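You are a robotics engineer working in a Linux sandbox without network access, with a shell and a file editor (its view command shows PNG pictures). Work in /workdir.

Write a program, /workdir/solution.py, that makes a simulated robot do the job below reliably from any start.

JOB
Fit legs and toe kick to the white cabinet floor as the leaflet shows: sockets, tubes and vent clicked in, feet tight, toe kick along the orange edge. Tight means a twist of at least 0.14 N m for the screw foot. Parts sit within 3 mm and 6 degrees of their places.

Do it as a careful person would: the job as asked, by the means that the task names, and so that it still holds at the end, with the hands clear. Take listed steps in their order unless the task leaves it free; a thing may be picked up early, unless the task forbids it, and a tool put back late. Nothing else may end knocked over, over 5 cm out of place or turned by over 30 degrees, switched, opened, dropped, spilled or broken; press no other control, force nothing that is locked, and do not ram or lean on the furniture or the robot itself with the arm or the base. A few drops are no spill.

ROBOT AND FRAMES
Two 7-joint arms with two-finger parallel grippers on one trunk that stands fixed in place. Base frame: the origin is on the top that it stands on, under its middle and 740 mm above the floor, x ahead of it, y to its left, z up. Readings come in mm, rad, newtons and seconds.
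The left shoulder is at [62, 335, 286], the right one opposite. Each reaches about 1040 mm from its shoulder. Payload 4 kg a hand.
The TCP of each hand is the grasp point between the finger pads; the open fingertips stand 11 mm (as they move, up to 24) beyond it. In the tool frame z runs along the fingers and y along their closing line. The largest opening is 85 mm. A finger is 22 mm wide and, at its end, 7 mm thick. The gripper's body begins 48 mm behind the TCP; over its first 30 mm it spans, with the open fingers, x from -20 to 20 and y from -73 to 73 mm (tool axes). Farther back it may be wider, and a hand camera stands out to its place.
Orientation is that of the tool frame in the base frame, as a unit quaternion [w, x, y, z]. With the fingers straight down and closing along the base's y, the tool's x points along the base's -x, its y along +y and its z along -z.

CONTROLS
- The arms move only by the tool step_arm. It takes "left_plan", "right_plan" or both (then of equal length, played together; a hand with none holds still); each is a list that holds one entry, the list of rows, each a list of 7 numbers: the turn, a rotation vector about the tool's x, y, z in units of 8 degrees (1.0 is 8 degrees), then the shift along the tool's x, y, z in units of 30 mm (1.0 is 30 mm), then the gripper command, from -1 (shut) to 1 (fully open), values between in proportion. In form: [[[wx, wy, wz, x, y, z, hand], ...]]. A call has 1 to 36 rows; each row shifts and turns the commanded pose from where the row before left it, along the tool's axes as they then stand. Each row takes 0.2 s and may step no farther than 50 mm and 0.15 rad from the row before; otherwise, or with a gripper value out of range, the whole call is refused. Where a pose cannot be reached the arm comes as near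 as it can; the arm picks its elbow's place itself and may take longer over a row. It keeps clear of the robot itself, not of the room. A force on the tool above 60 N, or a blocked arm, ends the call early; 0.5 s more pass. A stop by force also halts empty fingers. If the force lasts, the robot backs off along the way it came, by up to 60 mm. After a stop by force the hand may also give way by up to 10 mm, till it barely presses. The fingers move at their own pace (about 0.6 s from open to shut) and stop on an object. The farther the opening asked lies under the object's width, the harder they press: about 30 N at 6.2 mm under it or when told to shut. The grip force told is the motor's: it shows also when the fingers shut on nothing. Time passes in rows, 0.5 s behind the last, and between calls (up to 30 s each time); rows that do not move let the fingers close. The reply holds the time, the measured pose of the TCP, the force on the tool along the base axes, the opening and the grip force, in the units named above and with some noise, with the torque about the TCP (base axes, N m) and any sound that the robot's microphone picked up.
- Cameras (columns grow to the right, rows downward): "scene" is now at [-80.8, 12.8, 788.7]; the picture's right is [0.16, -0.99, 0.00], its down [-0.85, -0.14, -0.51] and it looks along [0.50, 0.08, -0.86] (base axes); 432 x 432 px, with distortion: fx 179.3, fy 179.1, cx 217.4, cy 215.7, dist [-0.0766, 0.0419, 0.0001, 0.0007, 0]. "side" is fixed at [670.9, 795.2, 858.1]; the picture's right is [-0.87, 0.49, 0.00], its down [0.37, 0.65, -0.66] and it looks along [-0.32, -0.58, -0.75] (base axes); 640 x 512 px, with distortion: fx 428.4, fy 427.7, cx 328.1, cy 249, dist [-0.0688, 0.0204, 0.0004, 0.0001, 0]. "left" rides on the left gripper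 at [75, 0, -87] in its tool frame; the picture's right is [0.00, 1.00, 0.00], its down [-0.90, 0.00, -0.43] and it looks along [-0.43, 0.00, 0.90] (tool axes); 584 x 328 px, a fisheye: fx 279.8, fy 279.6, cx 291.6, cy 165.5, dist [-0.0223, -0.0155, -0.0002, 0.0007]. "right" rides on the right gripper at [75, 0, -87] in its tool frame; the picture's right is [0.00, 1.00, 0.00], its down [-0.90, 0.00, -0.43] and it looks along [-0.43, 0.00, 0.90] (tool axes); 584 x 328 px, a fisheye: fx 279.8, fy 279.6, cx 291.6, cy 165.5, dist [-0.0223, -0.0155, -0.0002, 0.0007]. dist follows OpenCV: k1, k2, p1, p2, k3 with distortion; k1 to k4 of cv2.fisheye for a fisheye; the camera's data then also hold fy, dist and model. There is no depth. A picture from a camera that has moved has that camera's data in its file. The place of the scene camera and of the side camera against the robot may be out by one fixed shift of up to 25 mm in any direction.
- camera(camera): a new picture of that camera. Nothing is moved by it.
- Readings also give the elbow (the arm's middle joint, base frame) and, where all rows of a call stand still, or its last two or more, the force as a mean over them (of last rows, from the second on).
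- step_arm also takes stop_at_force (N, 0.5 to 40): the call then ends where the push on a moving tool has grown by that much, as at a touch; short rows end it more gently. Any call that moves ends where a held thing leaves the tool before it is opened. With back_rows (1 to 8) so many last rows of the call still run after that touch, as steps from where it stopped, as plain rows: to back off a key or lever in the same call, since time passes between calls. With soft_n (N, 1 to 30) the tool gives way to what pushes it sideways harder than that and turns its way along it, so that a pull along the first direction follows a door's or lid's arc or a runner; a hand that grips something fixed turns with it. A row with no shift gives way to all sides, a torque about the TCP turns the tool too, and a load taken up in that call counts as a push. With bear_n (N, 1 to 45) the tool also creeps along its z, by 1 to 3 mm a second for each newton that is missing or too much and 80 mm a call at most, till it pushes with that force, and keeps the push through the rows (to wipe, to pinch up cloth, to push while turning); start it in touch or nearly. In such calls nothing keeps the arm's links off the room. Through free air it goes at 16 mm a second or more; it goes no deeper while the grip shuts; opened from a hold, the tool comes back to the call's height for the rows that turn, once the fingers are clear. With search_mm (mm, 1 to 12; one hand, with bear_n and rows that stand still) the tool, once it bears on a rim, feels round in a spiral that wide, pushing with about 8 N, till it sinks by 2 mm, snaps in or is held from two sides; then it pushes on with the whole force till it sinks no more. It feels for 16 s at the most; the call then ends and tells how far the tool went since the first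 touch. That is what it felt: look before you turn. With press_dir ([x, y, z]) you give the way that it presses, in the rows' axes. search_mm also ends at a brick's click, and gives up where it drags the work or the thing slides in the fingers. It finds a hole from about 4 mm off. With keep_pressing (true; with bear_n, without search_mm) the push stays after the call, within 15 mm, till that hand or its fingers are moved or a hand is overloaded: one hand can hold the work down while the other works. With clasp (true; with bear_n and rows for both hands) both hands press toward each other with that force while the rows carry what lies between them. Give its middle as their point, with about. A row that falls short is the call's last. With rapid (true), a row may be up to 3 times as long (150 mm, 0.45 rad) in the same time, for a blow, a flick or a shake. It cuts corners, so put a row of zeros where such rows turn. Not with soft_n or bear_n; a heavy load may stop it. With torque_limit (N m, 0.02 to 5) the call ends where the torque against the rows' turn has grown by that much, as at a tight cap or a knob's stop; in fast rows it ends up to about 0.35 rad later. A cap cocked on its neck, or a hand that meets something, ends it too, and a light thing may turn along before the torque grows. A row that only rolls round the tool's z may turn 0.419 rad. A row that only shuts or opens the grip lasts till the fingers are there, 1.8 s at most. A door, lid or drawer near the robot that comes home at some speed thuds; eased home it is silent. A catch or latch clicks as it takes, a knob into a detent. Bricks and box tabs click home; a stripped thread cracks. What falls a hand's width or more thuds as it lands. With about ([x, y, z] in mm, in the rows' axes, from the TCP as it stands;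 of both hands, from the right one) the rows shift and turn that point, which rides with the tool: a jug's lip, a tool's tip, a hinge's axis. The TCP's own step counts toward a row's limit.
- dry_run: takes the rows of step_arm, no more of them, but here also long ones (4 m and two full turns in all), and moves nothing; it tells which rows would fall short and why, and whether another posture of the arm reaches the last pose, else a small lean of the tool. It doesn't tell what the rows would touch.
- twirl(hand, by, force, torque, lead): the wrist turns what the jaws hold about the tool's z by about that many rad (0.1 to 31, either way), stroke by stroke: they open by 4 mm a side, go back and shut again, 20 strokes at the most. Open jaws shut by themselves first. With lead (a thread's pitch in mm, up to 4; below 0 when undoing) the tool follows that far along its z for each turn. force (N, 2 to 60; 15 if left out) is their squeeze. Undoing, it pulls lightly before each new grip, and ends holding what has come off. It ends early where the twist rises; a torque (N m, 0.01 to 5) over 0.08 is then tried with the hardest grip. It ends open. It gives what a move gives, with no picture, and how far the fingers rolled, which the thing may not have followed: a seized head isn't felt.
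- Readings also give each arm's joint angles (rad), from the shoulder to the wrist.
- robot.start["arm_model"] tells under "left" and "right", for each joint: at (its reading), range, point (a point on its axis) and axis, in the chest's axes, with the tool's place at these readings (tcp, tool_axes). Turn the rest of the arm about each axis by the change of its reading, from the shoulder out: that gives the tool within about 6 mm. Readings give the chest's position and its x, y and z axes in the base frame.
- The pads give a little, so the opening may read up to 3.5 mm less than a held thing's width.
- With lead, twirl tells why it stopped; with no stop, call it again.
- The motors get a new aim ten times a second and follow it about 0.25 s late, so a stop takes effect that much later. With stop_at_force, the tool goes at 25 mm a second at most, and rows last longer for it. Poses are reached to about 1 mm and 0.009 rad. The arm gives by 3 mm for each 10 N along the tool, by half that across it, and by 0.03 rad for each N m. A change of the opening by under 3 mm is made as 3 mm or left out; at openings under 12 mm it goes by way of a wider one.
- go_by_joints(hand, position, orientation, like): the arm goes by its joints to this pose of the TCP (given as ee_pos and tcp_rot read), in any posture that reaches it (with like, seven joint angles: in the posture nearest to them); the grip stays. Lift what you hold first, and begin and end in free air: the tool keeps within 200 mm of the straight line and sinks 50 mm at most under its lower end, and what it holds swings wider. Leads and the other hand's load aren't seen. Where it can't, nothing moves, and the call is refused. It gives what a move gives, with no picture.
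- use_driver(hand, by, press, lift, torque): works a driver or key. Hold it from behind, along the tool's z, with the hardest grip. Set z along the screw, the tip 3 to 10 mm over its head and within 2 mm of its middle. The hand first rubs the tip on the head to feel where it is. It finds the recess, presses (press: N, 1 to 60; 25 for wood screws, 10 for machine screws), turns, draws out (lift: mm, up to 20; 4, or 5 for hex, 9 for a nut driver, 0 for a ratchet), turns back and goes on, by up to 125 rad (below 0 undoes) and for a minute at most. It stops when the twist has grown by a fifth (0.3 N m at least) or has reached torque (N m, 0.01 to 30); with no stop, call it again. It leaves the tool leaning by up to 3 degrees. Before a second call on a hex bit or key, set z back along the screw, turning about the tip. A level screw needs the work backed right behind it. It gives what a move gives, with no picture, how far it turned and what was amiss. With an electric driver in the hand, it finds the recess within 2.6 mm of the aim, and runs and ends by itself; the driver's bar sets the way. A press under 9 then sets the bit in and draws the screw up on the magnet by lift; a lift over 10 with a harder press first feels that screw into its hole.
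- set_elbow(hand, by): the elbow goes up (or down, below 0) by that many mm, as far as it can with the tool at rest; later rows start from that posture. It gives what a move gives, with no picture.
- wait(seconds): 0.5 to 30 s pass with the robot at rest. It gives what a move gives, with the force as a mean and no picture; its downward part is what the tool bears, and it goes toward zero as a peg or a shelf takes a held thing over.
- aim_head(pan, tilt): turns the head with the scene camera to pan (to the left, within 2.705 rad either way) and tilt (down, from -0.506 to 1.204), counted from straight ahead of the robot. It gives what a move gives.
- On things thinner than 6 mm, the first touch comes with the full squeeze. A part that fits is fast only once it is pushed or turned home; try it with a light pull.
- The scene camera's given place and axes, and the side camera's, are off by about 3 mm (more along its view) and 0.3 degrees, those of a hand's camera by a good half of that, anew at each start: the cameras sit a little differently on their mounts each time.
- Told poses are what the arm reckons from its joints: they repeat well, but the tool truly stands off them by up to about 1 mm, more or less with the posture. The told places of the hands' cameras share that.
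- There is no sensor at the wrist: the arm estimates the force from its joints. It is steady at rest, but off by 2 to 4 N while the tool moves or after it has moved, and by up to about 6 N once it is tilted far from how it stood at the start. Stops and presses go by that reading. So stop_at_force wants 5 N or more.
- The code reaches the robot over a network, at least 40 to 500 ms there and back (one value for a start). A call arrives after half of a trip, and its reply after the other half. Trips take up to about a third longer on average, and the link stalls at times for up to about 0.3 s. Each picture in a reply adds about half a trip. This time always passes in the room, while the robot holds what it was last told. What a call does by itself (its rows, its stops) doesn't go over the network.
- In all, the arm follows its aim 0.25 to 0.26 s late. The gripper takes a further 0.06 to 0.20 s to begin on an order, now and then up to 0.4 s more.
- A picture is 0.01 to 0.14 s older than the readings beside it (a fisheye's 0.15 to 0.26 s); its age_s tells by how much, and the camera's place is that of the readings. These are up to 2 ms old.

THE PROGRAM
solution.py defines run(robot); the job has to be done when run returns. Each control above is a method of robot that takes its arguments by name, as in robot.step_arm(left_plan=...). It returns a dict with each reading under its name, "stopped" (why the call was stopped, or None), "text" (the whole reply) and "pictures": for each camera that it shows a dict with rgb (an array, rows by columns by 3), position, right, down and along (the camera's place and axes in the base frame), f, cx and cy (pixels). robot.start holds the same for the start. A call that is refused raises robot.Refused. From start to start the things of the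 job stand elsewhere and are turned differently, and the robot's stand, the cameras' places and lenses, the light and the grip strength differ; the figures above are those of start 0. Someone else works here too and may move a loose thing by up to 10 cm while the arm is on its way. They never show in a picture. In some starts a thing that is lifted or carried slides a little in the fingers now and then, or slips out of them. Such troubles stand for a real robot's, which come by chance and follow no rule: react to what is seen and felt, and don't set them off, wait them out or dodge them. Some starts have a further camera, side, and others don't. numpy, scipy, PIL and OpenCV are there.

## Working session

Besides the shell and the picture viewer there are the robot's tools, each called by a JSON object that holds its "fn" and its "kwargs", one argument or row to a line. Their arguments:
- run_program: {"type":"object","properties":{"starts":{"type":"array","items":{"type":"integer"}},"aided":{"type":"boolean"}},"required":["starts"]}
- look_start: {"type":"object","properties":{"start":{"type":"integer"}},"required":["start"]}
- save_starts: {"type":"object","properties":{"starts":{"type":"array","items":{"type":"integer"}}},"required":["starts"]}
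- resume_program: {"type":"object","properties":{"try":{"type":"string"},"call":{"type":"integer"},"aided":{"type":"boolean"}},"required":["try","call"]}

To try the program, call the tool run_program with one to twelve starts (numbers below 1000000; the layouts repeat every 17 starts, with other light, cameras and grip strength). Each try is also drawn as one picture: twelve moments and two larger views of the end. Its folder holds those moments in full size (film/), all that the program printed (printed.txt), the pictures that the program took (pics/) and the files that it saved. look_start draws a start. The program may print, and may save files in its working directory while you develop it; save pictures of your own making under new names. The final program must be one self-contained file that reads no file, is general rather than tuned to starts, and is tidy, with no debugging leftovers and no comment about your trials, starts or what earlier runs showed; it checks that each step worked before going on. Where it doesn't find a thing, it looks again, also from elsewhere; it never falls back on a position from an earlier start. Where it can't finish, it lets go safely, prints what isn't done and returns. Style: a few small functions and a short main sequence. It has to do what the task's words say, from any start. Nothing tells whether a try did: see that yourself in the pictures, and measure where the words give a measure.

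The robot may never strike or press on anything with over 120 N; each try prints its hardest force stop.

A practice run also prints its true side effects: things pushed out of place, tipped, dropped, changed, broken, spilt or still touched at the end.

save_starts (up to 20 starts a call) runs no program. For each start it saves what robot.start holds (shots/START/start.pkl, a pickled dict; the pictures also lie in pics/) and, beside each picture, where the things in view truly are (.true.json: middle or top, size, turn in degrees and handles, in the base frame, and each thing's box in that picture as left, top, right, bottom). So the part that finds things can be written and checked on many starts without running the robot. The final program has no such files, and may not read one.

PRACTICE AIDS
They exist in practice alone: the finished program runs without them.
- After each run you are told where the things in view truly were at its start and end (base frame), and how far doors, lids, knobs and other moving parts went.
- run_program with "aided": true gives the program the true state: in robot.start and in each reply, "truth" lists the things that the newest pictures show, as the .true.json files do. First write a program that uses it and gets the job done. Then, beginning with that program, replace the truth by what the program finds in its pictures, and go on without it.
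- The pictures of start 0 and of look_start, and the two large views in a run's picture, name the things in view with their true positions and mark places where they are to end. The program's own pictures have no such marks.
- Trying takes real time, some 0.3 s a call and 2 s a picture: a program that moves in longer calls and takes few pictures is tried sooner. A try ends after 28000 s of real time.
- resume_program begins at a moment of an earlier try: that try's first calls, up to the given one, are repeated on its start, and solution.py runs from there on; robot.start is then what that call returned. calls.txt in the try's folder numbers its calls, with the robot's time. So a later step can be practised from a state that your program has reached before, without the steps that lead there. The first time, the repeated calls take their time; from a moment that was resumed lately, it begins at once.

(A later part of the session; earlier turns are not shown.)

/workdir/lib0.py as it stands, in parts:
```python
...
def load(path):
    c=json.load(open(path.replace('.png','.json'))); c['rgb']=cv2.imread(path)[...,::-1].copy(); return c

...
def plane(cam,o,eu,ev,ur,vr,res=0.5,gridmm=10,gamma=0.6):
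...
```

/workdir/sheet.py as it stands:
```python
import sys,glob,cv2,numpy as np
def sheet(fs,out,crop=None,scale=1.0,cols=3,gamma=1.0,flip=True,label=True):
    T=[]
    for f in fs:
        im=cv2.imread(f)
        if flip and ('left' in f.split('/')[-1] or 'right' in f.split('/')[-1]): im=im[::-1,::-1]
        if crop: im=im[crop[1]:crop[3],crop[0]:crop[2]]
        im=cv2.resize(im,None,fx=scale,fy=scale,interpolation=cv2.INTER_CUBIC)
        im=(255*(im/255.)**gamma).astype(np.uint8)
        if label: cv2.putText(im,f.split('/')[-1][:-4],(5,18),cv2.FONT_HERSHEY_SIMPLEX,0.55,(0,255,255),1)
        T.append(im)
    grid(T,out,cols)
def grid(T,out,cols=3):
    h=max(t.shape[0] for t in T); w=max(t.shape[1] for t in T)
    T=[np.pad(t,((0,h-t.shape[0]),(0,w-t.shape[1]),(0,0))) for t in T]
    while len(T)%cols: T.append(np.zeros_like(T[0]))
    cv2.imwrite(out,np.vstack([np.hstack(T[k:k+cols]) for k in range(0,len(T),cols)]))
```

{"fn": "run_program", "kwargs": {
  "starts": [0,3,4,10],
  "aided": true
}}

```text
start 0: the program ran to its end; ended at 60 s after 33 calls; force stops 0; side effects: none; picture: runs/010_start0/film.png
truly, at the start (base frame, mm): cabinet floor middle [350.0, 147.0, 9.0], turned -82.0 degrees; toe kick clip middle [420.0, 456.0, 14.0], turned 112.0 degrees; toe kick clip middle [396.0, 645.0, 14.0], turned -13.0 degrees; toe kick board middle [515.0, -170.0, 50.0], turned -90.0 degrees; leg socket middle [137.0, 174.0, 19.0], turned -8.0 degrees; leg tube middle [265.0, -236.0, 15.0], turned -38.0 degrees; screw foot middle [138.0, -153.0, 22.0], turned 24.0 degrees; leg socket middle [136.0, 435.0, 19.0], turned 111.0 degrees; leg tube middle [136.0, 81.0, 15.0], turned -136.0 degrees; screw foot middle [211.0, -371.0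, 22.0], turned -49.0 degrees; leg socket middle [162.0, 335.0, 19.0], turned 75.0 degrees; leg tube middle [244.0, -116.0, 15.0], turned 134.0 degrees; screw foot middle [369.0, -283.0, 22.0], turned -63.0 degrees; leg socket middle [257.0, 416.0, 19.0], turned 129.0 degrees; leg tube middle [311.0, -140.0, 15.0], turned 79.0 degrees; screw foot middle [364.0, -384.0, 22.0], turned -57.0 degrees
truly, at the end (base frame, mm): cabinet floor middle [350.0, 147.0, 9.0], turned -82.0 degrees; toe kick clip middle [420.0, 456.0, 14.0], turned 112.0 degrees; toe kick clip middle [396.0, 645.0, 14.0], turned -13.0 degrees; toe kick board middle [515.0, -170.0, 50.0], turned -90.0 degrees; leg socket middle [137.0, 174.0, 19.0], turned -8.0 degrees; leg tube middle [265.0, -236.0, 15.0], turned -38.0 degrees; screw foot middle [138.0, -153.0, 22.0], turned 24.0 degrees; leg socket middle [136.0, 435.0, 19.0], turned 111.0 degrees; leg tube middle [136.0, 81.0, 15.0], turned -136.0 degrees; screw foot middle [211.0, -371.0, 22.0], turned -49.0 degrees; leg socket middle [162.0, 335.0, 19.0], turned 75.0 degrees; leg tube middle [244.0, -116.0, 15.0], turned 134.0 degrees; screw foot middle [369.0, -283.0, 22.0], turned -63.0 degrees; leg socket middle [257.0, 416.0, 19.0], turned 129.0 degrees; leg tube middle [311.0, -140.0, 15.0], turned 79.0 degrees; screw foot middle [364.0, -384.0, 22.0], turned -57.0 degrees
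9 l grip [409.8, 452.2, 22.8] F [-1.0, -1.0, -0.4] M [0.0, -0.07, 0.16] w 57.2 29.9 
11 l up [410.2, 451.9, 142.6] F [1.0, -0.6, -1.2] M [-0.05, 0.15, -0.05] w 57.2 29.7 
14 l down [410.0, 451.7, 23.6] F [0.1, -0.8, 1.1] M [0.13, -0.04, 0.14] w 57.2 30.0 
20 l grip [410.4, 452.1, 22.7] F [1.2, 0.3, -0.5] M [-0.06, 0.32, 0.2] w 57.2 17.9 
21 l up [409.7, 451.8, 142.8] F [0.7, 1.4, -1.1] M [-0.12, 0.14, -0.02] w 57.2 17.5 
24 l down [410.4, 451.6, 23.5] F [1.4, 0.2, 0.2] M [-0.02, 0.44, 0.06] w 57.2 17.8 
31 l grip [409.5, 451.7, 22.8] F [0.0, -0.4, 0.2] M [0.08, 0.06, 0.15] w 57.2 30.1 
32 l up [410.0, 451.4, 142.4] F [1.6, 0.5, -0.4] M [0.02, 0.23, 0.07] w 57.2 29.5 
34 l down [410.4, 451.9, 24.3] F [1.2, 0.3, 2.5] M [-0.05, 0.0, 0.22] w 56.8 30.0 
41 l grip [410.1, 451.9, 23.0] F [1.3, 0.5, -0.1] M [-0.05, 0.24, 0.02] w 56.8 17.5 
43 l up [409.9, 451.9, 143.5] F [1.3, -0.7, -0.6] M [0.07, 0.15, 0.08] w 56.8 17.6 
46 l down [410.2, 451.5, 23.2] F [0.3, -1.0, 1.1] M [0.04, 0.07, 0.03] w 56.8 17.2 
52 l grip [409.6, 451.9, 22.6] F [0.4, -1.1, 0.6] M [0.22, 0.1, 0.13] w 56.8 29.5 
54 l up [409.9, 452.0, 142.5] F [0.2, 0.0, -0.6] M [0.04, -0.02, 0.03] w 56.8 30.5 
57 l down [410.2, 451.6, 23.4] F [0.0, 0.2, -0.4] M [-0.01, 0.08, 0.2] w 56.8 30.3 
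real 62.19570779800415 1798209945.5448608

start 3: the program ran to its end; ended at 51 s after 33 calls; force stops 0; side effects: none; picture: runs/010_start3/film.png
truly, at the start (base frame, mm): cabinet floor middle [341.0, -185.0, 9.0], turned -90.0 degrees; toe kick clip middle [441.0, 105.0, 14.0], turned -90.0 degrees; toe kick clip middle [364.0, 198.0, 14.0], turned -91.0 degrees; toe kick board middle [515.0, -470.0, 50.0], turned -90.0 degrees; leg socket middle [111.0, 69.0, 19.0], turned -74.0 degrees; leg tube middle [91.0, -475.0, 15.0], turned 46.0 degrees; screw foot middle [606.0, -441.0, 22.0], turned 140.0 degrees; leg socket middle [233.0, 62.0, 19.0], turned 144.0 degrees; leg tube middle [255.0, -577.0, 15.0], turned -52.0 degrees; screw foot middle [431.0, -616.0, 22.0], turned -148.0 degrees; leg socket middle [316.0, 50.0, 19.0], turned 91.0 degrees; leg tube middle [159.0, -691.0, 15.0], turned 175.0 degrees; screw foot middle [328.0, -680.0, 22.0], turned 173.0 degrees; leg socket middle [425.0, 288.0, 19.0], turned -47.0 degrees; leg tube middle [317.0, -516.0, 38.0], turned 146.0 degrees; screw foot middle [288.0, -415.0, 22.0], turned 73.0 degrees
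truly, at the end (base frame, mm): cabinet floor middle [341.0, -185.0, 9.0], turned -90.0 degrees; toe kick clip middle [441.0, 105.0, 14.0], turned -90.0 degrees; toe kick clip middle [357.0, 197.0, 14.0], turned -91.0 degrees; toe kick board middle [515.0, -470.0, 50.0], turned -90.0 degrees; leg socket middle [111.0, 69.0, 19.0], turned -74.0 degrees; leg tube middle [91.0, -475.0, 15.0], turned 46.0 degrees; screw foot middle [606.0, -441.0, 22.0], turned 140.0 degrees; leg socket middle [233.0, 62.0, 19.0], turned 144.0 degrees; leg tube middle [255.0, -577.0, 15.0], turned -52.0 degrees; screw foot middle [431.0, -616.0, 22.0], turned -148.0 degrees; leg socket middle [316.0, 50.0, 19.0], turned 91.0 degrees; leg tube middle [159.0, -691.0, 15.0], turned 175.0 degrees; screw foot middle [328.0, -680.0, 22.0], turned 173.0 degrees; leg socket middle [425.0, 288.0, 19.0], turned -47.0 degrees; leg tube middle [317.0, -516.0, 38.0], turned 146.0 degrees; screw foot middle [288.0, -415.0, 22.0], turned 73.0 degrees
8 l grip [375.0, 197.4, 22.2] F [0.1, 0.4, -1.3] M [-0.15, 0.13, 0.15] w 56.7 29.8 
9 l up [374.1, 197.8, 142.4] F [0.0, 0.2, -1.8] M [-0.19, -0.25, 0.19] w 56.7 29.9 
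12 l down [374.6, 197.0, 23.5] F [-0.7, -0.5, 0.0] M [-0.06, -0.4, 0.28] w 56.7 29.9 
17 l grip [375.2, 197.8, 22.4] F [-1.5, -0.3, -0.3] M [-0.04, -0.25, 0.27] w 57.2 17.8 
18 l up [374.0, 197.9, 142.7] F [-0.5, -0.6, 0.0] M [0.2, -0.18, 0.04] w 57.2 17.6 
20 l down [374.2, 197.4, 23.2] F [0.2, -2.1, -1.7] M [0.15, -0.04, 0.06] w 57.2 17.7 
26 l grip [374.5, 197.8, 22.8] F [0.3, -0.3, -0.1] M [0.11, -0.14, 0.06] w 57.2 29.6 
27 l up [374.1, 197.8, 142.2] F [0.8, 0.4, -0.1] M [0.15, 0.01, 0.15] w 57.2 29.8 
29 l down [374.3, 197.2, 23.6] F [-0.5, -0.6, -1.0] M [0.01, -0.2, 0.13] w 57.2 30.0 
34 l grip [374.9, 197.7, 22.4] F [1.2, -0.6, -0.1] M [-0.08, 0.02, 0.32] w 57.2 17.8 
36 l up [374.4, 198.0, 142.9] F [1.0, 0.2, -1.5] M [-0.13, -0.02, 0.08] w 57.2 17.0 
38 l down [374.3, 197.5, 23.5] F [-0.4, 0.6, -1.3] M [-0.25, -0.05, 0.3] w 56.7 17.3 
44 l grip [374.8, 197.5, 22.6] F [-0.8, 1.1, -1.0] M [-0.19, -0.11, 0.25] w 56.7 30.3 
46 l up [374.7, 197.6, 142.5] F [0.4, 0.4, -1.3] M [-0.18, -0.29, 0.29] w 56.7 29.6 
48 l down [375.5, 197.0, 29.8] F [0.2, 2.5, 16.1] M [-0.1, 0.1, 0.16] w 56.7 29.0 
48 l SHORT 6.9 [375.5, 197.0, 29.8] F [0.2, 2.5, 16.1] M [-0.1, 0.1, 0.16] w 56.7 29.0 
51 l SHORT 6.6 [373.9, 198.4, 135.5] F [-0.1, -1.6, -1.9] M [0.24, -0.25, 0.23] w 75.3 0.1 
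real 57.42488503456116 1798209935.3815336

start 4: the program ran to its end; ended at 56 s after 33 calls; force stops 0; side effects: none; picture: runs/010_start4/film.png
truly, at the start (base frame, mm): cabinet floor middle [274.0, 170.0, 9.0], turned -90.0 degrees; toe kick clip middle [342.0, 417.0, 14.0], turned -163.0 degrees; toe kick clip middle [466.0, 532.0, 14.0], turned 88.0 degrees; toe kick board middle [465.0, -120.0, 50.0], turned -90.0 degrees; leg socket middle [148.0, 609.0, 19.0], turned -127.0 degrees; leg tube middle [349.0, -358.0, 15.0], turned -147.0 degrees; screw foot middle [598.0, -75.0, 22.0], turned 90.0 degrees; leg socket middle [254.0, 449.0, 19.0], turned -161.0 degrees; leg tube middle [91.0, 108.0, 15.0], turned -104.0 degrees; screw foot middle [262.0, -156.0, 22.0], turned 91.0 degrees; leg socket middle [330.0, 559.0, 19.0], turned 169.0 degrees; leg tube middle [174.0, -54.0, 15.0], turned -73.0 degrees; screw foot middle [521.0, -28.0, 22.0], turned -116.0 degrees; leg socket middle [109.0, 439.0, 19.0], turned -72.0 degrees; leg tube middle [424.0, -250.0, 15.0], turned 86.0 degrees; screw foot middle [383.0, -163.0, 22.0], turned -90.0 degrees
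truly, at the end (base frame, mm): cabinet floor middle [274.0, 170.0, 9.0], turned -90.0 degrees; toe kick clip middle [342.0, 418.0, 14.0], turned -163.0 degrees; toe kick clip middle [466.0, 532.0, 14.0], turned 88.0 degrees; toe kick board middle [465.0, -120.0, 50.0], turned -90.0 degrees; leg socket middle [148.0, 609.0, 19.0], turned -127.0 degrees; leg tube middle [349.0, -358.0, 15.0], turned -147.0 degrees; screw foot middle [598.0, -75.0, 22.0], turned 90.0 degrees; leg socket middle [254.0, 449.0, 19.0], turned -161.0 degrees; leg tube middle [91.0, 108.0, 15.0], turned -104.0 degrees; screw foot middle [262.0, -156.0, 22.0], turned 91.0 degrees; leg socket middle [330.0, 559.0, 19.0], turned 169.0 degrees; leg tube middle [174.0, -54.0, 15.0], turned -73.0 degrees; screw foot middle [521.0, -28.0, 22.0], turned -116.0 degrees; leg socket middle [109.0, 439.0, 19.0], turned -72.0 degrees; leg tube middle [424.0, -250.0, 15.0], turned 86.0 degrees; screw foot middle [383.0, -163.0, 22.0], turned -90.0 degrees
10 l grip [345.2, 406.9, 22.5] F [0.2, -0.1, -0.8] M [0.07, 0.05, -0.07] w 56.7 38.5 
11 l up [344.8, 406.6, 142.1] F [0.5, 0.3, -0.7] M [0.0, 0.03, 0.05] w 56.7 38.0 
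13 l down [345.0, 406.6, 22.7] F [-0.4, 0.2, 0.0] M [0.04, -0.02, -0.02] w 56.7 38.6 
18 l grip [345.1, 406.6, 22.5] F [1.6, -0.5, -0.6] M [0.09, 0.22, 0.0] w 57.4 18.7 
20 l up [345.3, 406.1, 142.5] F [0.9, -0.3, -1.7] M [0.06, 0.08, -0.08] w 57.4 19.1 
22 l down [345.0, 406.3, 23.5] F [-0.3, 0.2, -1.3] M [0.0, -0.06, -0.03] w 57.4 18.4 
28 l grip [344.8, 406.8, 22.1] F [-0.8, -0.5, -0.8] M [0.03, -0.08, -0.01] w 57.4 38.5 
30 l up [345.1, 406.9, 142.6] F [1.0, 0.9, -0.2] M [-0.05, 0.12, -0.1] w 57.4 38.6 
32 l down [345.2, 407.0, 23.0] F [0.5, 0.0, -1.8] M [0.05, -0.04, 0.05] w 57.4 39.0 
38 l grip [344.8, 406.6, 22.3] F [1.4, -0.5, -0.3] M [0.09, 0.22, 0.1] w 57.4 18.7 
40 l up [344.3, 406.5, 142.3] F [0.9, 0.0, -1.2] M [-0.01, 0.12, 0.04] w 57.4 19.2 
42 l down [345.4, 406.7, 23.4] F [-0.4, 0.1, 0.1] M [0.12, -0.05, 0.06] w 57.4 19.0 
48 l grip [344.6, 406.8, 22.4] F [0.3, -0.2, -0.4] M [0.18, 0.0, -0.05] w 56.7 38.7 
50 l up [344.6, 406.4, 142.2] F [0.0, -0.1, -0.1] M [0.06, -0.05, -0.09] w 56.7 38.8 
52 l down [345.5, 406.8, 23.4] F [0.4, 0.7, 0.2] M [-0.06, 0.06, -0.04] w 56.7 39.1 
real 58.015125036239624 1798209935.9447813

start 10: the program ran to its end; ended at 53 s after 33 calls; force stops 0; side effects: none; picture: runs/010_start10/film.png
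truly, at the start (base frame, mm): cabinet floor middle [315.0, 148.0, 9.0], turned -88.0 degrees; toe kick clip middle [412.0, 442.0, 14.0], turned 21.0 degrees; toe kick clip middle [590.0, 514.0, 14.0], turned -124.0 degrees; toe kick board middle [478.0, -193.0, 44.0], turned -87.0 degrees; leg socket middle [152.0, 394.0, 19.0], turned -86.0 degrees; leg tube middle [319.0, -302.0, 15.0], turned 158.0 degrees; screw foot middle [280.0, -420.0, 22.0], turned -9.0 degrees; leg socket middle [97.0, 212.0, 19.0], turned -139.0 degrees; leg tube middle [159.0, -222.0, 15.0], turned 120.0 degrees; screw foot middle [179.0, -124.0, 22.0], turned 61.0 degrees; leg socket middle [281.0, 386.0, 19.0], turned 24.0 degrees; leg tube middle [593.0, -182.0, 15.0], turned -60.0 degrees; screw foot middle [402.0, -288.0, 22.0], turned -161.0 degrees; leg socket middle [225.0, 467.0, 19.0], turned 104.0 degrees; leg tube middle [269.0, -146.0, 15.0], turned -131.0 degrees; screw foot middle [566.0, -97.0, 22.0], turned -83.0 degrees
truly, at the end (base frame, mm): cabinet floor middle [315.0, 148.0, 9.0], turned -88.0 degrees; toe kick clip middle [412.0, 442.0, 14.0], turned 21.0 degrees; toe kick clip middle [590.0, 514.0, 14.0], turned -124.0 degrees; toe kick board middle [478.0, -193.0, 44.0], turned -87.0 degrees; leg socket middle [152.0, 394.0, 19.0], turned -86.0 degrees; leg tube middle [319.0, -302.0, 15.0], turned 158.0 degrees; screw foot middle [280.0, -420.0, 22.0], turned -9.0 degrees; leg socket middle [97.0, 212.0, 19.0], turned -139.0 degrees; leg tube middle [159.0, -222.0, 15.0], turned 120.0 degrees; screw foot middle [179.0, -124.0, 22.0], turned 61.0 degrees; leg socket middle [281.0, 386.0, 19.0], turned 24.0 degrees; leg tube middle [593.0, -182.0, 15.0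], turned -60.0 degrees; screw foot middle [402.0, -288.0, 22.0], turned -161.0 degrees; leg socket middle [225.0, 467.0, 19.0], turned 104.0 degrees; leg tube middle [269.0, -146.0, 15.0], turned -131.0 degrees; screw foot middle [566.0, -97.0, 22.0], turned -83.0 degrees
10 l grip [407.9, 451.3, 21.2] F [0.7, -1.1, -1.3] M [0.1, 0.25, -0.12] w 57.2 39.8 
11 l up [407.8, 451.4, 140.8] F [-0.3, -0.5, -1.1] M [-0.02, 0.08, 0.1] w 57.2 39.9 
13 l down [408.5, 451.4, 22.0] F [-2.0, -1.2, -0.7] M [0.19, -0.42, 0.16] w 57.2 39.2 
19 l grip [408.5, 451.2, 21.7] F [-1.9, -0.5, 1.2] M [-0.18, -0.16, -0.02] w 56.8 19.7 
20 l up [408.1, 451.5, 141.3] F [-2.1, 0.1, -3.1] M [-0.18, -0.19, -0.02] w 56.8 20.0 
22 l down [408.0, 451.6, 21.4] F [-1.2, -0.3, -0.7] M [-0.11, -0.08, 0.13] w 56.8 20.2 
28 l grip [408.3, 451.7, 20.7] F [-3.4, -1.6, 0.3] M [0.13, -0.38, 0.07] w 56.8 39.6 
29 l up [408.3, 451.5, 141.6] F [-0.2, -0.4, -0.9] M [-0.09, -0.05, -0.02] w 56.8 39.9 
31 l down [408.4, 451.5, 21.6] F [-0.6, -1.1, -0.2] M [-0.06, -0.02, -0.01] w 56.8 39.6 
37 l grip [408.4, 451.2, 21.6] F [-0.7, -1.6, -0.4] M [0.03, -0.06, -0.07] w 57.2 19.8 
39 l up [408.3, 451.6, 141.6] F [-1.0, -1.8, -0.6] M [0.13, -0.09, 0.13] w 56.8 19.5 
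41 l down [408.4, 451.8, 23.2] F [-1.0, -1.1, 5.2] M [-0.02, -0.17, 0.13] w 56.8 19.4 
47 l grip [408.2, 451.1, 21.3] F [-2.0, -1.7, 0.0] M [0.12, -0.18, 0.08] w 56.8 39.7 
48 l up [408.5, 451.6, 140.7] F [-0.1, -1.1, -3.9] M [0.07, 0.1, 0.06] w 56.8 39.7 
51 l down [407.9, 451.6, 21.9] F [-1.2, -2.8, -0.3] M [0.29, -0.07, 0.01] w 56.8 39.3 
real 59.138742208480835 1798209937.093726
```

```bash
cd /workdir; for d in runs/01[0-3]*; do echo $d; cut -c1-30,80-220 $d/printed.txt | grep -v down; done
```

```text
runs/010_start0
9 l grip [409.8, 452.2, 22.8] 29.9 
11 l up [410.2, 451.9, 142.6]  29.7 
20 l grip [410.4, 452.1, 22.7]7.9 
21 l up [409.7, 451.8, 142.8] 17.5 
31 l grip [409.5, 451.7, 22.8]0.1 
32 l up [410.0, 451.4, 142.4] .5 
41 l grip [410.1, 451.9, 23.0]17.5 
43 l up [409.9, 451.9, 143.5] 7.6 
52 l grip [409.6, 451.9, 22.6].5 
54 l up [409.9, 452.0, 142.5] 0.5 
real 62.19570779800415 1798209
runs/010_start10
10 l grip [407.9, 451.3, 21.2]39.8 
11 l up [407.8, 451.4, 140.8] 39.9 
19 l grip [408.5, 451.2, 21.7].8 19.7 
20 l up [408.1, 451.5, 141.3] 8 20.0 
28 l grip [408.3, 451.7, 20.7] 39.6 
29 l up [408.3, 451.5, 141.6] .8 39.9 
37 l grip [408.4, 451.2, 21.6].2 19.8 
39 l up [408.3, 451.6, 141.6]  19.5 
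47 l grip [408.2, 451.1, 21.3] 39.7 
48 l up [408.5, 451.6, 140.7] 9.7 
real 59.138742208480835 179820
runs/010_start3
8 l grip [375.0, 197.4, 22.2] 9.8 
9 l up [374.1, 197.8, 142.4] F9.9 
17 l grip [375.2, 197.8, 22.4].2 17.8 
18 l up [374.0, 197.9, 142.7] 7.6 
26 l grip [374.5, 197.8, 22.8] 29.6 
27 l up [374.1, 197.8, 142.2] .8 
34 l grip [374.9, 197.7, 22.4] 17.8 
36 l up [374.4, 198.0, 142.9] 17.0 
44 l grip [374.8, 197.5, 22.6]7 30.3 
46 l up [374.7, 197.6, 142.5] 29.6 
48 l SHORT 6.9 [375.5, 197.0, .7 29.0 
51 l SHORT 6.6 [373.9, 198.4,  w 75.3 0.1 
real 57.42488503456116 1798209
runs/010_start4
10 l grip [345.2, 406.9, 22.5] 38.5 
11 l up [344.8, 406.6, 142.1] 0 
18 l grip [345.1, 406.6, 22.5]8.7 
20 l up [345.3, 406.1, 142.5] 19.1 
28 l grip [344.8, 406.8, 22.1].4 38.5 
30 l up [345.1, 406.9, 142.6] 8.6 
38 l grip [344.8, 406.6, 22.3]8.7 
40 l up [344.3, 406.5, 142.3] 9.2 
48 l grip [344.6, 406.8, 22.4]38.7 
50 l up [344.6, 406.4, 142.2]  38.8 
real 58.015125036239624 179820
```

```bash
cd /workdir; python3 -c "
from lib0 import *
from sheet import *
R='runs/003_start0/pics/'
a=np.radians(22); u=np.array([np.cos(a),np.sin(a),0]); v=np.array([-u[1],u[0],0])
o=np.array([420,456,0])-10.5*u
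A=plane(load(R+'009_left.png'),o+[0,0,12],u,v,(-35,60),(-35,35),0.15,5,0.8)
B=plane(load(R+'009_left.png'),o+[0,0,28],u,v,(-35,60),(-35,35),0.15,5,0.8)
C=plane(load(R+'014_left.png'),o-12*v,u,[0,0,1],(-35,60),(-15,55),0.15,5,0.8)
D=plane(load(R+'046_right.png'),[509,-170,0],[0,-1,0],[0,0,1],(-190,190),(-20,120),0.6,20,0.5)
a=np.radians(-38); u=np.array([np.cos(a),np.sin(a),0]); v=np.array([-u[1],u[0],0])
E=plane(load(R+'037_right.png'),[265,-236,15.5],u,v,(-47,47),(-25,25),0.15,5,0.6)
F=plane(load(R+'032_right.png'),[364,-384,43],[1,0,0],[0,1,0],(-47,47),(-30,30),0.15,5,0.6)
grid([A,B,C,D,E,F],'v/a.png')
"
```

```text
(no output)
```

View /workdir/v/a.png

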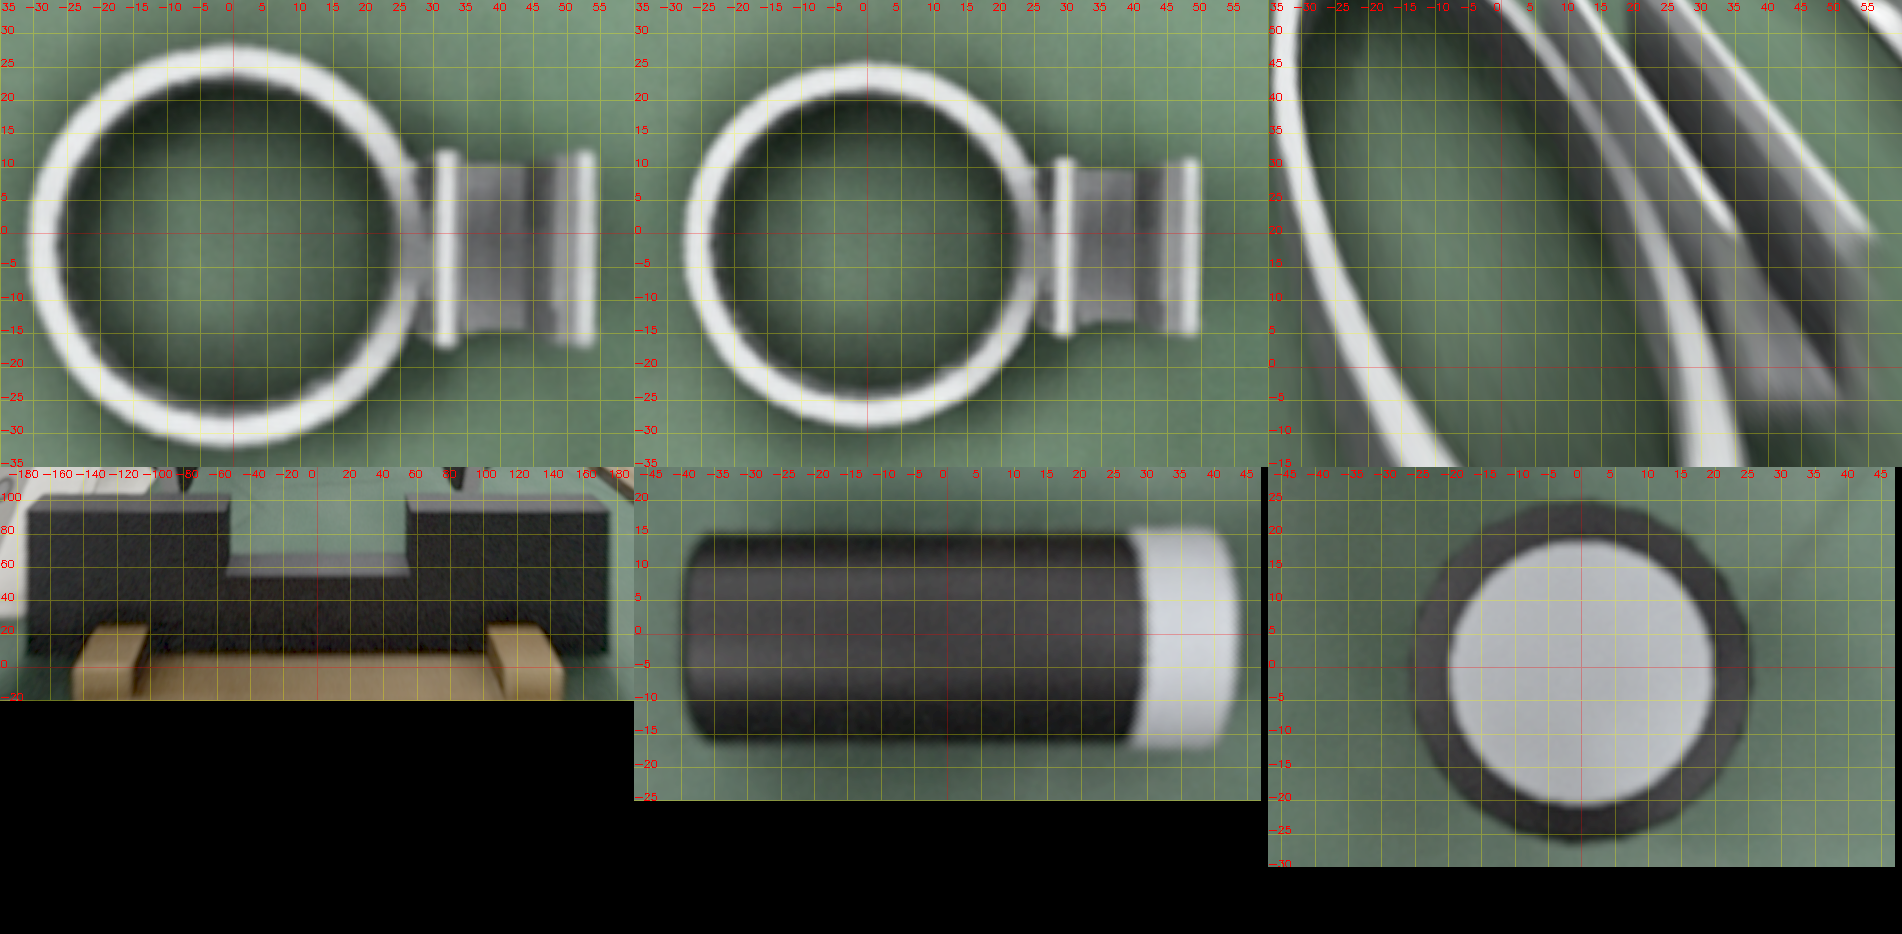

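```bash
cd /workdir && ls && cat lib0.py kin0.py ex0.py sheet.py truth.py
```

```text
ex0.py
kin0.py
lib0.py
mv0.py
pics
runs
sheet.py
shots
solution.py
start0
truth.py
v
import numpy as np, cv2, json, pickle
from scipy.spatial.transform import Rotation as Rot

def project(cam, P):
    P=np.asarray(P,float); d=P-np.asarray(cam['position'])
    x=d@np.asarray(cam['right']); y=d@np.asarray(cam['down']); z=d@np.asarray(cam['along'])
    k=cam['dist']
    if cam['model']=='fisheye':
        r=np.hypot(x,y)+1e-9; t=np.arctan2(r,z); t2=t*t
        s=t*(1+t2*(k[0]+t2*(k[1]+t2*(k[2]+t2*k[3]))))/r
        u,v=x*s,y*s
    else:
        a,b=x/z,y/z; r2=a*a+b*b; s=1+r2*(k[0]+r2*(k[1]+r2*k[4]))
        u=a*s+2*k[2]*a*b+k[3]*(r2+2*a*a); v=b*s+k[2]*(r2+2*b*b)+2*k[3]*a*b
    return np.stack([cam['f']*u+cam['cx'],cam['fy']*v+cam['cy']],-1)

def rays(cam, uv):
    uv=np.asarray(uv,float); u=(uv[...,0]-cam['cx'])/cam['f']; v=(uv[...,1]-cam['cy'])/cam['fy']
    k=cam['dist']
    if cam['model']=='fisheye':
        rd=np.hypot(u,v)+1e-12; t=rd.copy()
        for _ in range(12):
            t2=t*t; t=rd/(1+t2*(k[0]+t2*(k[1]+t2*(k[2]+t2*k[3]))))
        x,y,z=u/rd*np.sin(t),v/rd*np.sin(t),np.cos(t)
    else:
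        x,y=u.copy(),v.copy()
        for _ in range(20):
            r2=x*x+y*y; s=1+r2*(k[0]+r2*(k[1]+r2*k[4]))
            x,y=(u-2*k[2]*x*y-k[3]*(r2+2*x*x))/s,(v-k[2]*(r2+2*y*y)-2*k[3]*x*y)/s
        z=np.ones_like(x)
    d=x[...,None]*np.asarray(cam['right'])+y[...,None]*np.asarray(cam['down'])+z[...,None]*np.asarray(cam['along'])
    return d/np.linalg.norm(d,axis=-1,keepdims=True)

def onz(cam, uv, z):
    d=rays(cam,uv); p=np.asarray(cam['position'])
    return p+d*((z-p[2])/d[...,2])[...,None]

def tri(obs):
    A=np.zeros((3,3)); b=np.zeros(3)
    for cam,uv in obs:
        d=rays(cam,np.array([uv],float))[0]; M=np.eye(3)-np.outer(d,d); A+=M; b+=M@np.asarray(cam['position'])
    return np.linalg.solve(A,b)

def load(path):
    c=json.load(open(path.replace('.png','.json'))); c['rgb']=cv2.imread(path)[...,::-1].copy(); return c

def ortho(cam, x0,x1,y0,y1,z,res=1.0):
    """top view; up = +x, left = +y"""
    xs=np.arange(x1,x0,-res); ys=np.arange(y1,y0,-res)
    X,Y=np.meshgrid(xs,ys,indexing='ij')
    uv=project(cam,np.stack([X,Y,np.full_like(X,z)],-1)).astype(np.float32)
    return cv2.remap(cam['rgb'],uv[...,0],uv[...,1],cv2.INTER_CUBIC)
def save(p,rgb): cv2.imwrite(p,np.ascontiguousarray(rgb[...,::-1]))

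def plane(cam,o,eu,ev,ur,vr,res=0.5,gridmm=10,gamma=0.6):
    us=np.arange(ur[0],ur[1],res); vs=np.arange(vr[1],vr[0],-res)
    U,V=np.meshgrid(us,vs)
    P=np.array(o,float)+U[...,None]*np.array(eu)+V[...,None]*np.array(ev)
    uv=project(cam,P).astype(np.float32)
    im=cv2.remap(cam['rgb'],uv[...,0],uv[...,1],cv2.INTER_CUBIC)
    im=(255*(im/255.)**gamma).astype(np.uint8)
    ov=im.copy()
    for u in np.arange(np.ceil(ur[0]/gridmm)*gridmm,ur[1],gridmm):
        x=int(round((u-ur[0])/res)); cv2.line(ov,(x,0),(x,im.shape[0]),(255,255,0) if u else (255,0,0),1)
    for v in np.arange(np.ceil(vr[0]/gridmm)*gridmm,vr[1],gridmm):
        y=int(round((vr[1]-v)/res)); cv2.line(ov,(0,y),(im.shape[1],y),(255,255,0) if v else (255,0,0),1)
    im=cv2.addWeighted(im,0.7,ov,0.3,0)
    for u in np.arange(np.ceil(ur[0]/gridmm)*gridmm,ur[1],gridmm):
        cv2.putText(im,'%g'%u,(int((u-ur[0])/res)-8,10),cv2.FONT_HERSHEY_SIMPLEX,0.35,(255,0,0),1)
    for v in np.arange(np.ceil(vr[0]/gridmm)*gridmm,vr[1],gridmm):
        cv2.putText(im,'%g'%v,(0,int((vr[1]-v)/res)),cv2.FONT_HERSHEY_SIMPLEX,0.35,(255,0,0),1)
    return im[...,::-1].copy()
import numpy as np, cv2, time
from scipy.spatial.transform import Rotation
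def frame(pos=(0,0,0),yaw=0,pitch=0,roll=0):
    T=np.eye(4); T[:3,:3]=Rotation.from_euler('ZYX',[yaw,pitch,roll],degrees=True).as_matrix(); T[:3,3]=pos; return T
def rv(R): return Rotation.from_matrix(R[:3,:3]).as_rotvec()
def hand(pos,yaw=0,pitch=0): return frame(pos,yaw,180-pitch)
class Kin:
    def __init__(s,start,side):
        m=start['arm_model'][side]; c=np.array(start['chest position'])
        s.at=np.array(m['at']); s.lim=np.array(m['range']); s.pt=np.array(m['point'])+c
        s.ax=np.array(m['axis']); s.ax/=np.linalg.norm(s.ax,axis=1)[:,None]
        s.T=np.eye(4); s.T[:3,:3]=Rotation.from_matrix(np.array(m['tool_axes']).T).as_matrix(); s.T[:3,3]=m['tcp']+c
    def fk(s,q):
        R=np.eye(3); t=np.zeros(3); P=[];A=[]
        for p,a,d in zip(s.pt,s.ax,q-s.at):
            P.append(R@p+t); A.append(R@a)
            R=R@cv2.Rodrigues(a*d)[0]; t=P[-1]-R@p
        T=np.eye(4); T[:3,:3]=R; T[:3,3]=t
        return T@s.T,np.array(P),np.array(A)
    def ik(s,G,q,pull=0.3):
        q=np.array(q,float)
        for i in range(60):
            T,P,A=s.fk(q)
            e=np.r_[(G[:3,3]-T[:3,3])/300,rv(G@np.linalg.inv(T))]
            J=np.vstack([np.cross(A,T[:3,3]-P).T/300,A.T])
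            Ji=J.T@np.linalg.inv(J@J.T+1e-3*np.eye(6))
            n=np.zeros(7); n[2]=-q[2]*pull*(i<25)
            d=Ji@e+n-Ji@(J@n)
            q+=d*min(1,0.5/np.abs(d).max())
            if np.abs(d).max()<1e-3: break
        return q,np.abs(e).max()
import numpy as np, cv2, time
from scipy.spatial.transform import Rotation
def frame(pos=(0,0,0),yaw=0,pitch=0,roll=0):
    T=np.eye(4); T[:3,:3]=Rotation.from_euler('ZYX',[yaw,pitch,roll],degrees=True).as_matrix(); T[:3,3]=pos; return T
def rv(R): return Rotation.from_matrix(R[:3,:3]).as_rotvec()
def hand(pos,yaw=0,pitch=0): return frame(pos,yaw,180-pitch)
class Kin:
    def __init__(s,start,side):
        m=start['arm_model'][side]; c=np.array(start['chest position'])
        s.at=np.array(m['at']); s.lim=np.array(m['range']); s.pt=np.array(m['point'])+c
        s.ax=np.array(m['axis']); s.ax/=np.linalg.norm(s.ax,axis=1)[:,None]
        s.T=np.eye(4); s.T[:3,:3]=Rotation.from_matrix(np.array(m['tool_axes']).T).as_matrix(); s.T[:3,3]=m['tcp']+c
    def fk(s,q):
        R=np.eye(3); t=np.zeros(3); P=[];A=[]
        for p,a,d in zip(s.pt,s.ax,q-s.at):
            P.append(R@p+t); A.append(R@a)
            R=R@cv2.Rodrigues(a*d)[0]; t=P[-1]-R@p
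        T=np.eye(4); T[:3,:3]=R; T[:3,3]=t
        return T@s.T,np.array(P),np.array(A)
    def ik(s,G,q,pull=0.3):
        q=np.array(q,float)
        for i in range(60):
            T,P,A=s.fk(q)
            e=np.r_[(G[:3,3]-T[:3,3])/300,rv(G@np.linalg.inv(T))]
            J=np.vstack([np.cross(A,T[:3,3]-P).T/300,A.T])
            Ji=J.T@np.linalg.inv(J@J.T+1e-3*np.eye(6))
            n=np.zeros(7); n[2]=-q[2]*pull*(i<25)
            d=Ji@e+n-Ji@(J@n)
            q+=d*min(1,0.5/np.abs(d).max())
            if np.abs(d).max()<1e-3: break
        return q,np.abs(e).max()
inv=np.linalg.inv
def up(T,d): T=T.copy(); T[2,3]+=d; return T
class X:
    def __init__(s,robot):
        s.r=robot; s.last=robot.start
        s.g={h:(-1.0 if robot.start[h+'_grasp_force']>5 else robot.start[h+'_width']/42.6-1) for h in ('left','right')}
        s.g={h:min(v,1.0) for h,v in s.g.items()}
        s.aim={h:s.pose(h) for h in s.g}
    def pose(s,h):
        r=s.last; T=np.eye(4); T[:3,:3]=Rotation.from_quat(r[h+'_tcp_rot'],scalar_first=True).as_matrix(); T[:3,3]=r[h+'_ee_pos']; return T
    def log(s,h,tag):
        r=s.last; ex={k:v for k,v in r.items() if not k.startswith(('left_','right_','chest','head','left j','right j','stopped ')) and k not in('text','pictures','time_s','truth') and v is not None}
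        if 'stopped' in ex: ex['stopped']=ex['stopped'][:70]
        print('%.0f'%r['time_s'],h[0],tag,r[h+'_ee_pos'],'F',r[h+'_ft_force'],'M',r[h+'_torque'],'w',r[h+'_width'],r[h+'_grasp_force'],ex or '')
    def rows(s,h,rows,tag=None,**kw):
        for i in range(0,len(rows),36):
            s.last=s.r.step_arm(**{h+'_plan':[[[float(x) for x in r] for r in rows[i:i+36]]]},**kw)
            if s.last['stopped']: break
        s.aim[h]=s.pose(h)
        if tag or s.last['stopped']: s.log(h,tag)
    def go(s,h,*Ts,step=45,tag=None,w=None,**kw):
        if w is not None: s.g[h]=w/42.5-1
        A=s.aim[h]; rows=[]
        for T in Ts:
            r=rv(inv(A)@T); d=T[:3,3]-A[:3,3]
            n=max(1,int(np.ceil(max(np.linalg.norm(d)/step,np.linalg.norm(r)/0.145))))
            for i in range(n):
                Ri=A[:3,:3]@cv2.Rodrigues(r*i/n)[0]
                rows.append([*np.degrees(r/n)/8,*(Ri.T@d/n/30),s.g[h]])
            A=T
        s.rows(h,rows,tag,**kw)
        e=np.linalg.norm(s.pose(h)[:3,3]-A[:3,3])
        if not kw and e<2.5: s.aim[h]=A
        elif not kw: s.log(h,'SHORT %.1f'%e)
    def grip(s,h,w,tag='grip'):
        s.g[h]=w/42.5-1; a=s.aim[h]; s.rows(h,[[0,0,0,0,0,0,s.g[h]]]*2,tag); s.aim[h]=a
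    def still(s,h,n,tag,**kw): s.rows(h,[[0,0,0,0,0,0,s.g[h]]]*n,tag,**kw)
    def cam(s,h,name=None,near=(308,15)):
        r=s.r.camera(camera=h)
        if name: print([(t['centre'],t['yaw'],t['tilt'],t['foot_top_z']) for t in r['truth'] if name in t['name'] and np.hypot(t['centre'][0]-near[0],t['centre'][1]-near[1])<60])
        return r
def pan(x,y,z=0): return (frame([350,147,0],8)@[x,y,z,1])[:3]
import sys,glob,cv2,numpy as np
def sheet(fs,out,crop=None,scale=1.0,cols=3,gamma=1.0,flip=True,label=True):
    T=[]
    for f in fs:
        im=cv2.imread(f)
        if flip and ('left' in f.split('/')[-1] or 'right' in f.split('/')[-1]): im=im[::-1,::-1]
        if crop: im=im[crop[1]:crop[3],crop[0]:crop[2]]
        im=cv2.resize(im,None,fx=scale,fy=scale,interpolation=cv2.INTER_CUBIC)
        im=(255*(im/255.)**gamma).astype(np.uint8)
        if label: cv2.putText(im,f.split('/')[-1][:-4],(5,18),cv2.FONT_HERSHEY_SIMPLEX,0.55,(0,255,255),1)
        T.append(im)
    grid(T,out,cols)
def grid(T,out,cols=3):
    h=max(t.shape[0] for t in T); w=max(t.shape[1] for t in T)
    T=[np.pad(t,((0,h-t.shape[0]),(0,w-t.shape[1]),(0,0))) for t in T]
    while len(T)%cols: T.append(np.zeros_like(T[0]))
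    cv2.imwrite(out,np.vstack([np.hstack(T[k:k+cols]) for k in range(0,len(T),cols)]))
import json,glob
def things(i):
    out={}
    for f in glob.glob(f'shots/{i}/pics/*.true.json'):
        for t in json.load(open(f))['things']:
            out[(t['name'],tuple(t['centre']))]=t
    return [out[k] for k in sorted(out)]
if __name__=='__main__':
  for i in range(17):
    print('---',i)
    T=things(i)
    names=sorted(set(t['name'] for t in T))
    for n in names:
        print(' ',n, '; '.join(f"{t['centre'][0]:.0f},{t['centre'][1]:.0f},{t['centre'][2]:.0f} y{t['yaw']:.0f}"+(f" t{t['tilt']}" if t['tilt'] else '') for t in T if t['name']==n), [t['size'] for t in T if t['name']==n][0])
```

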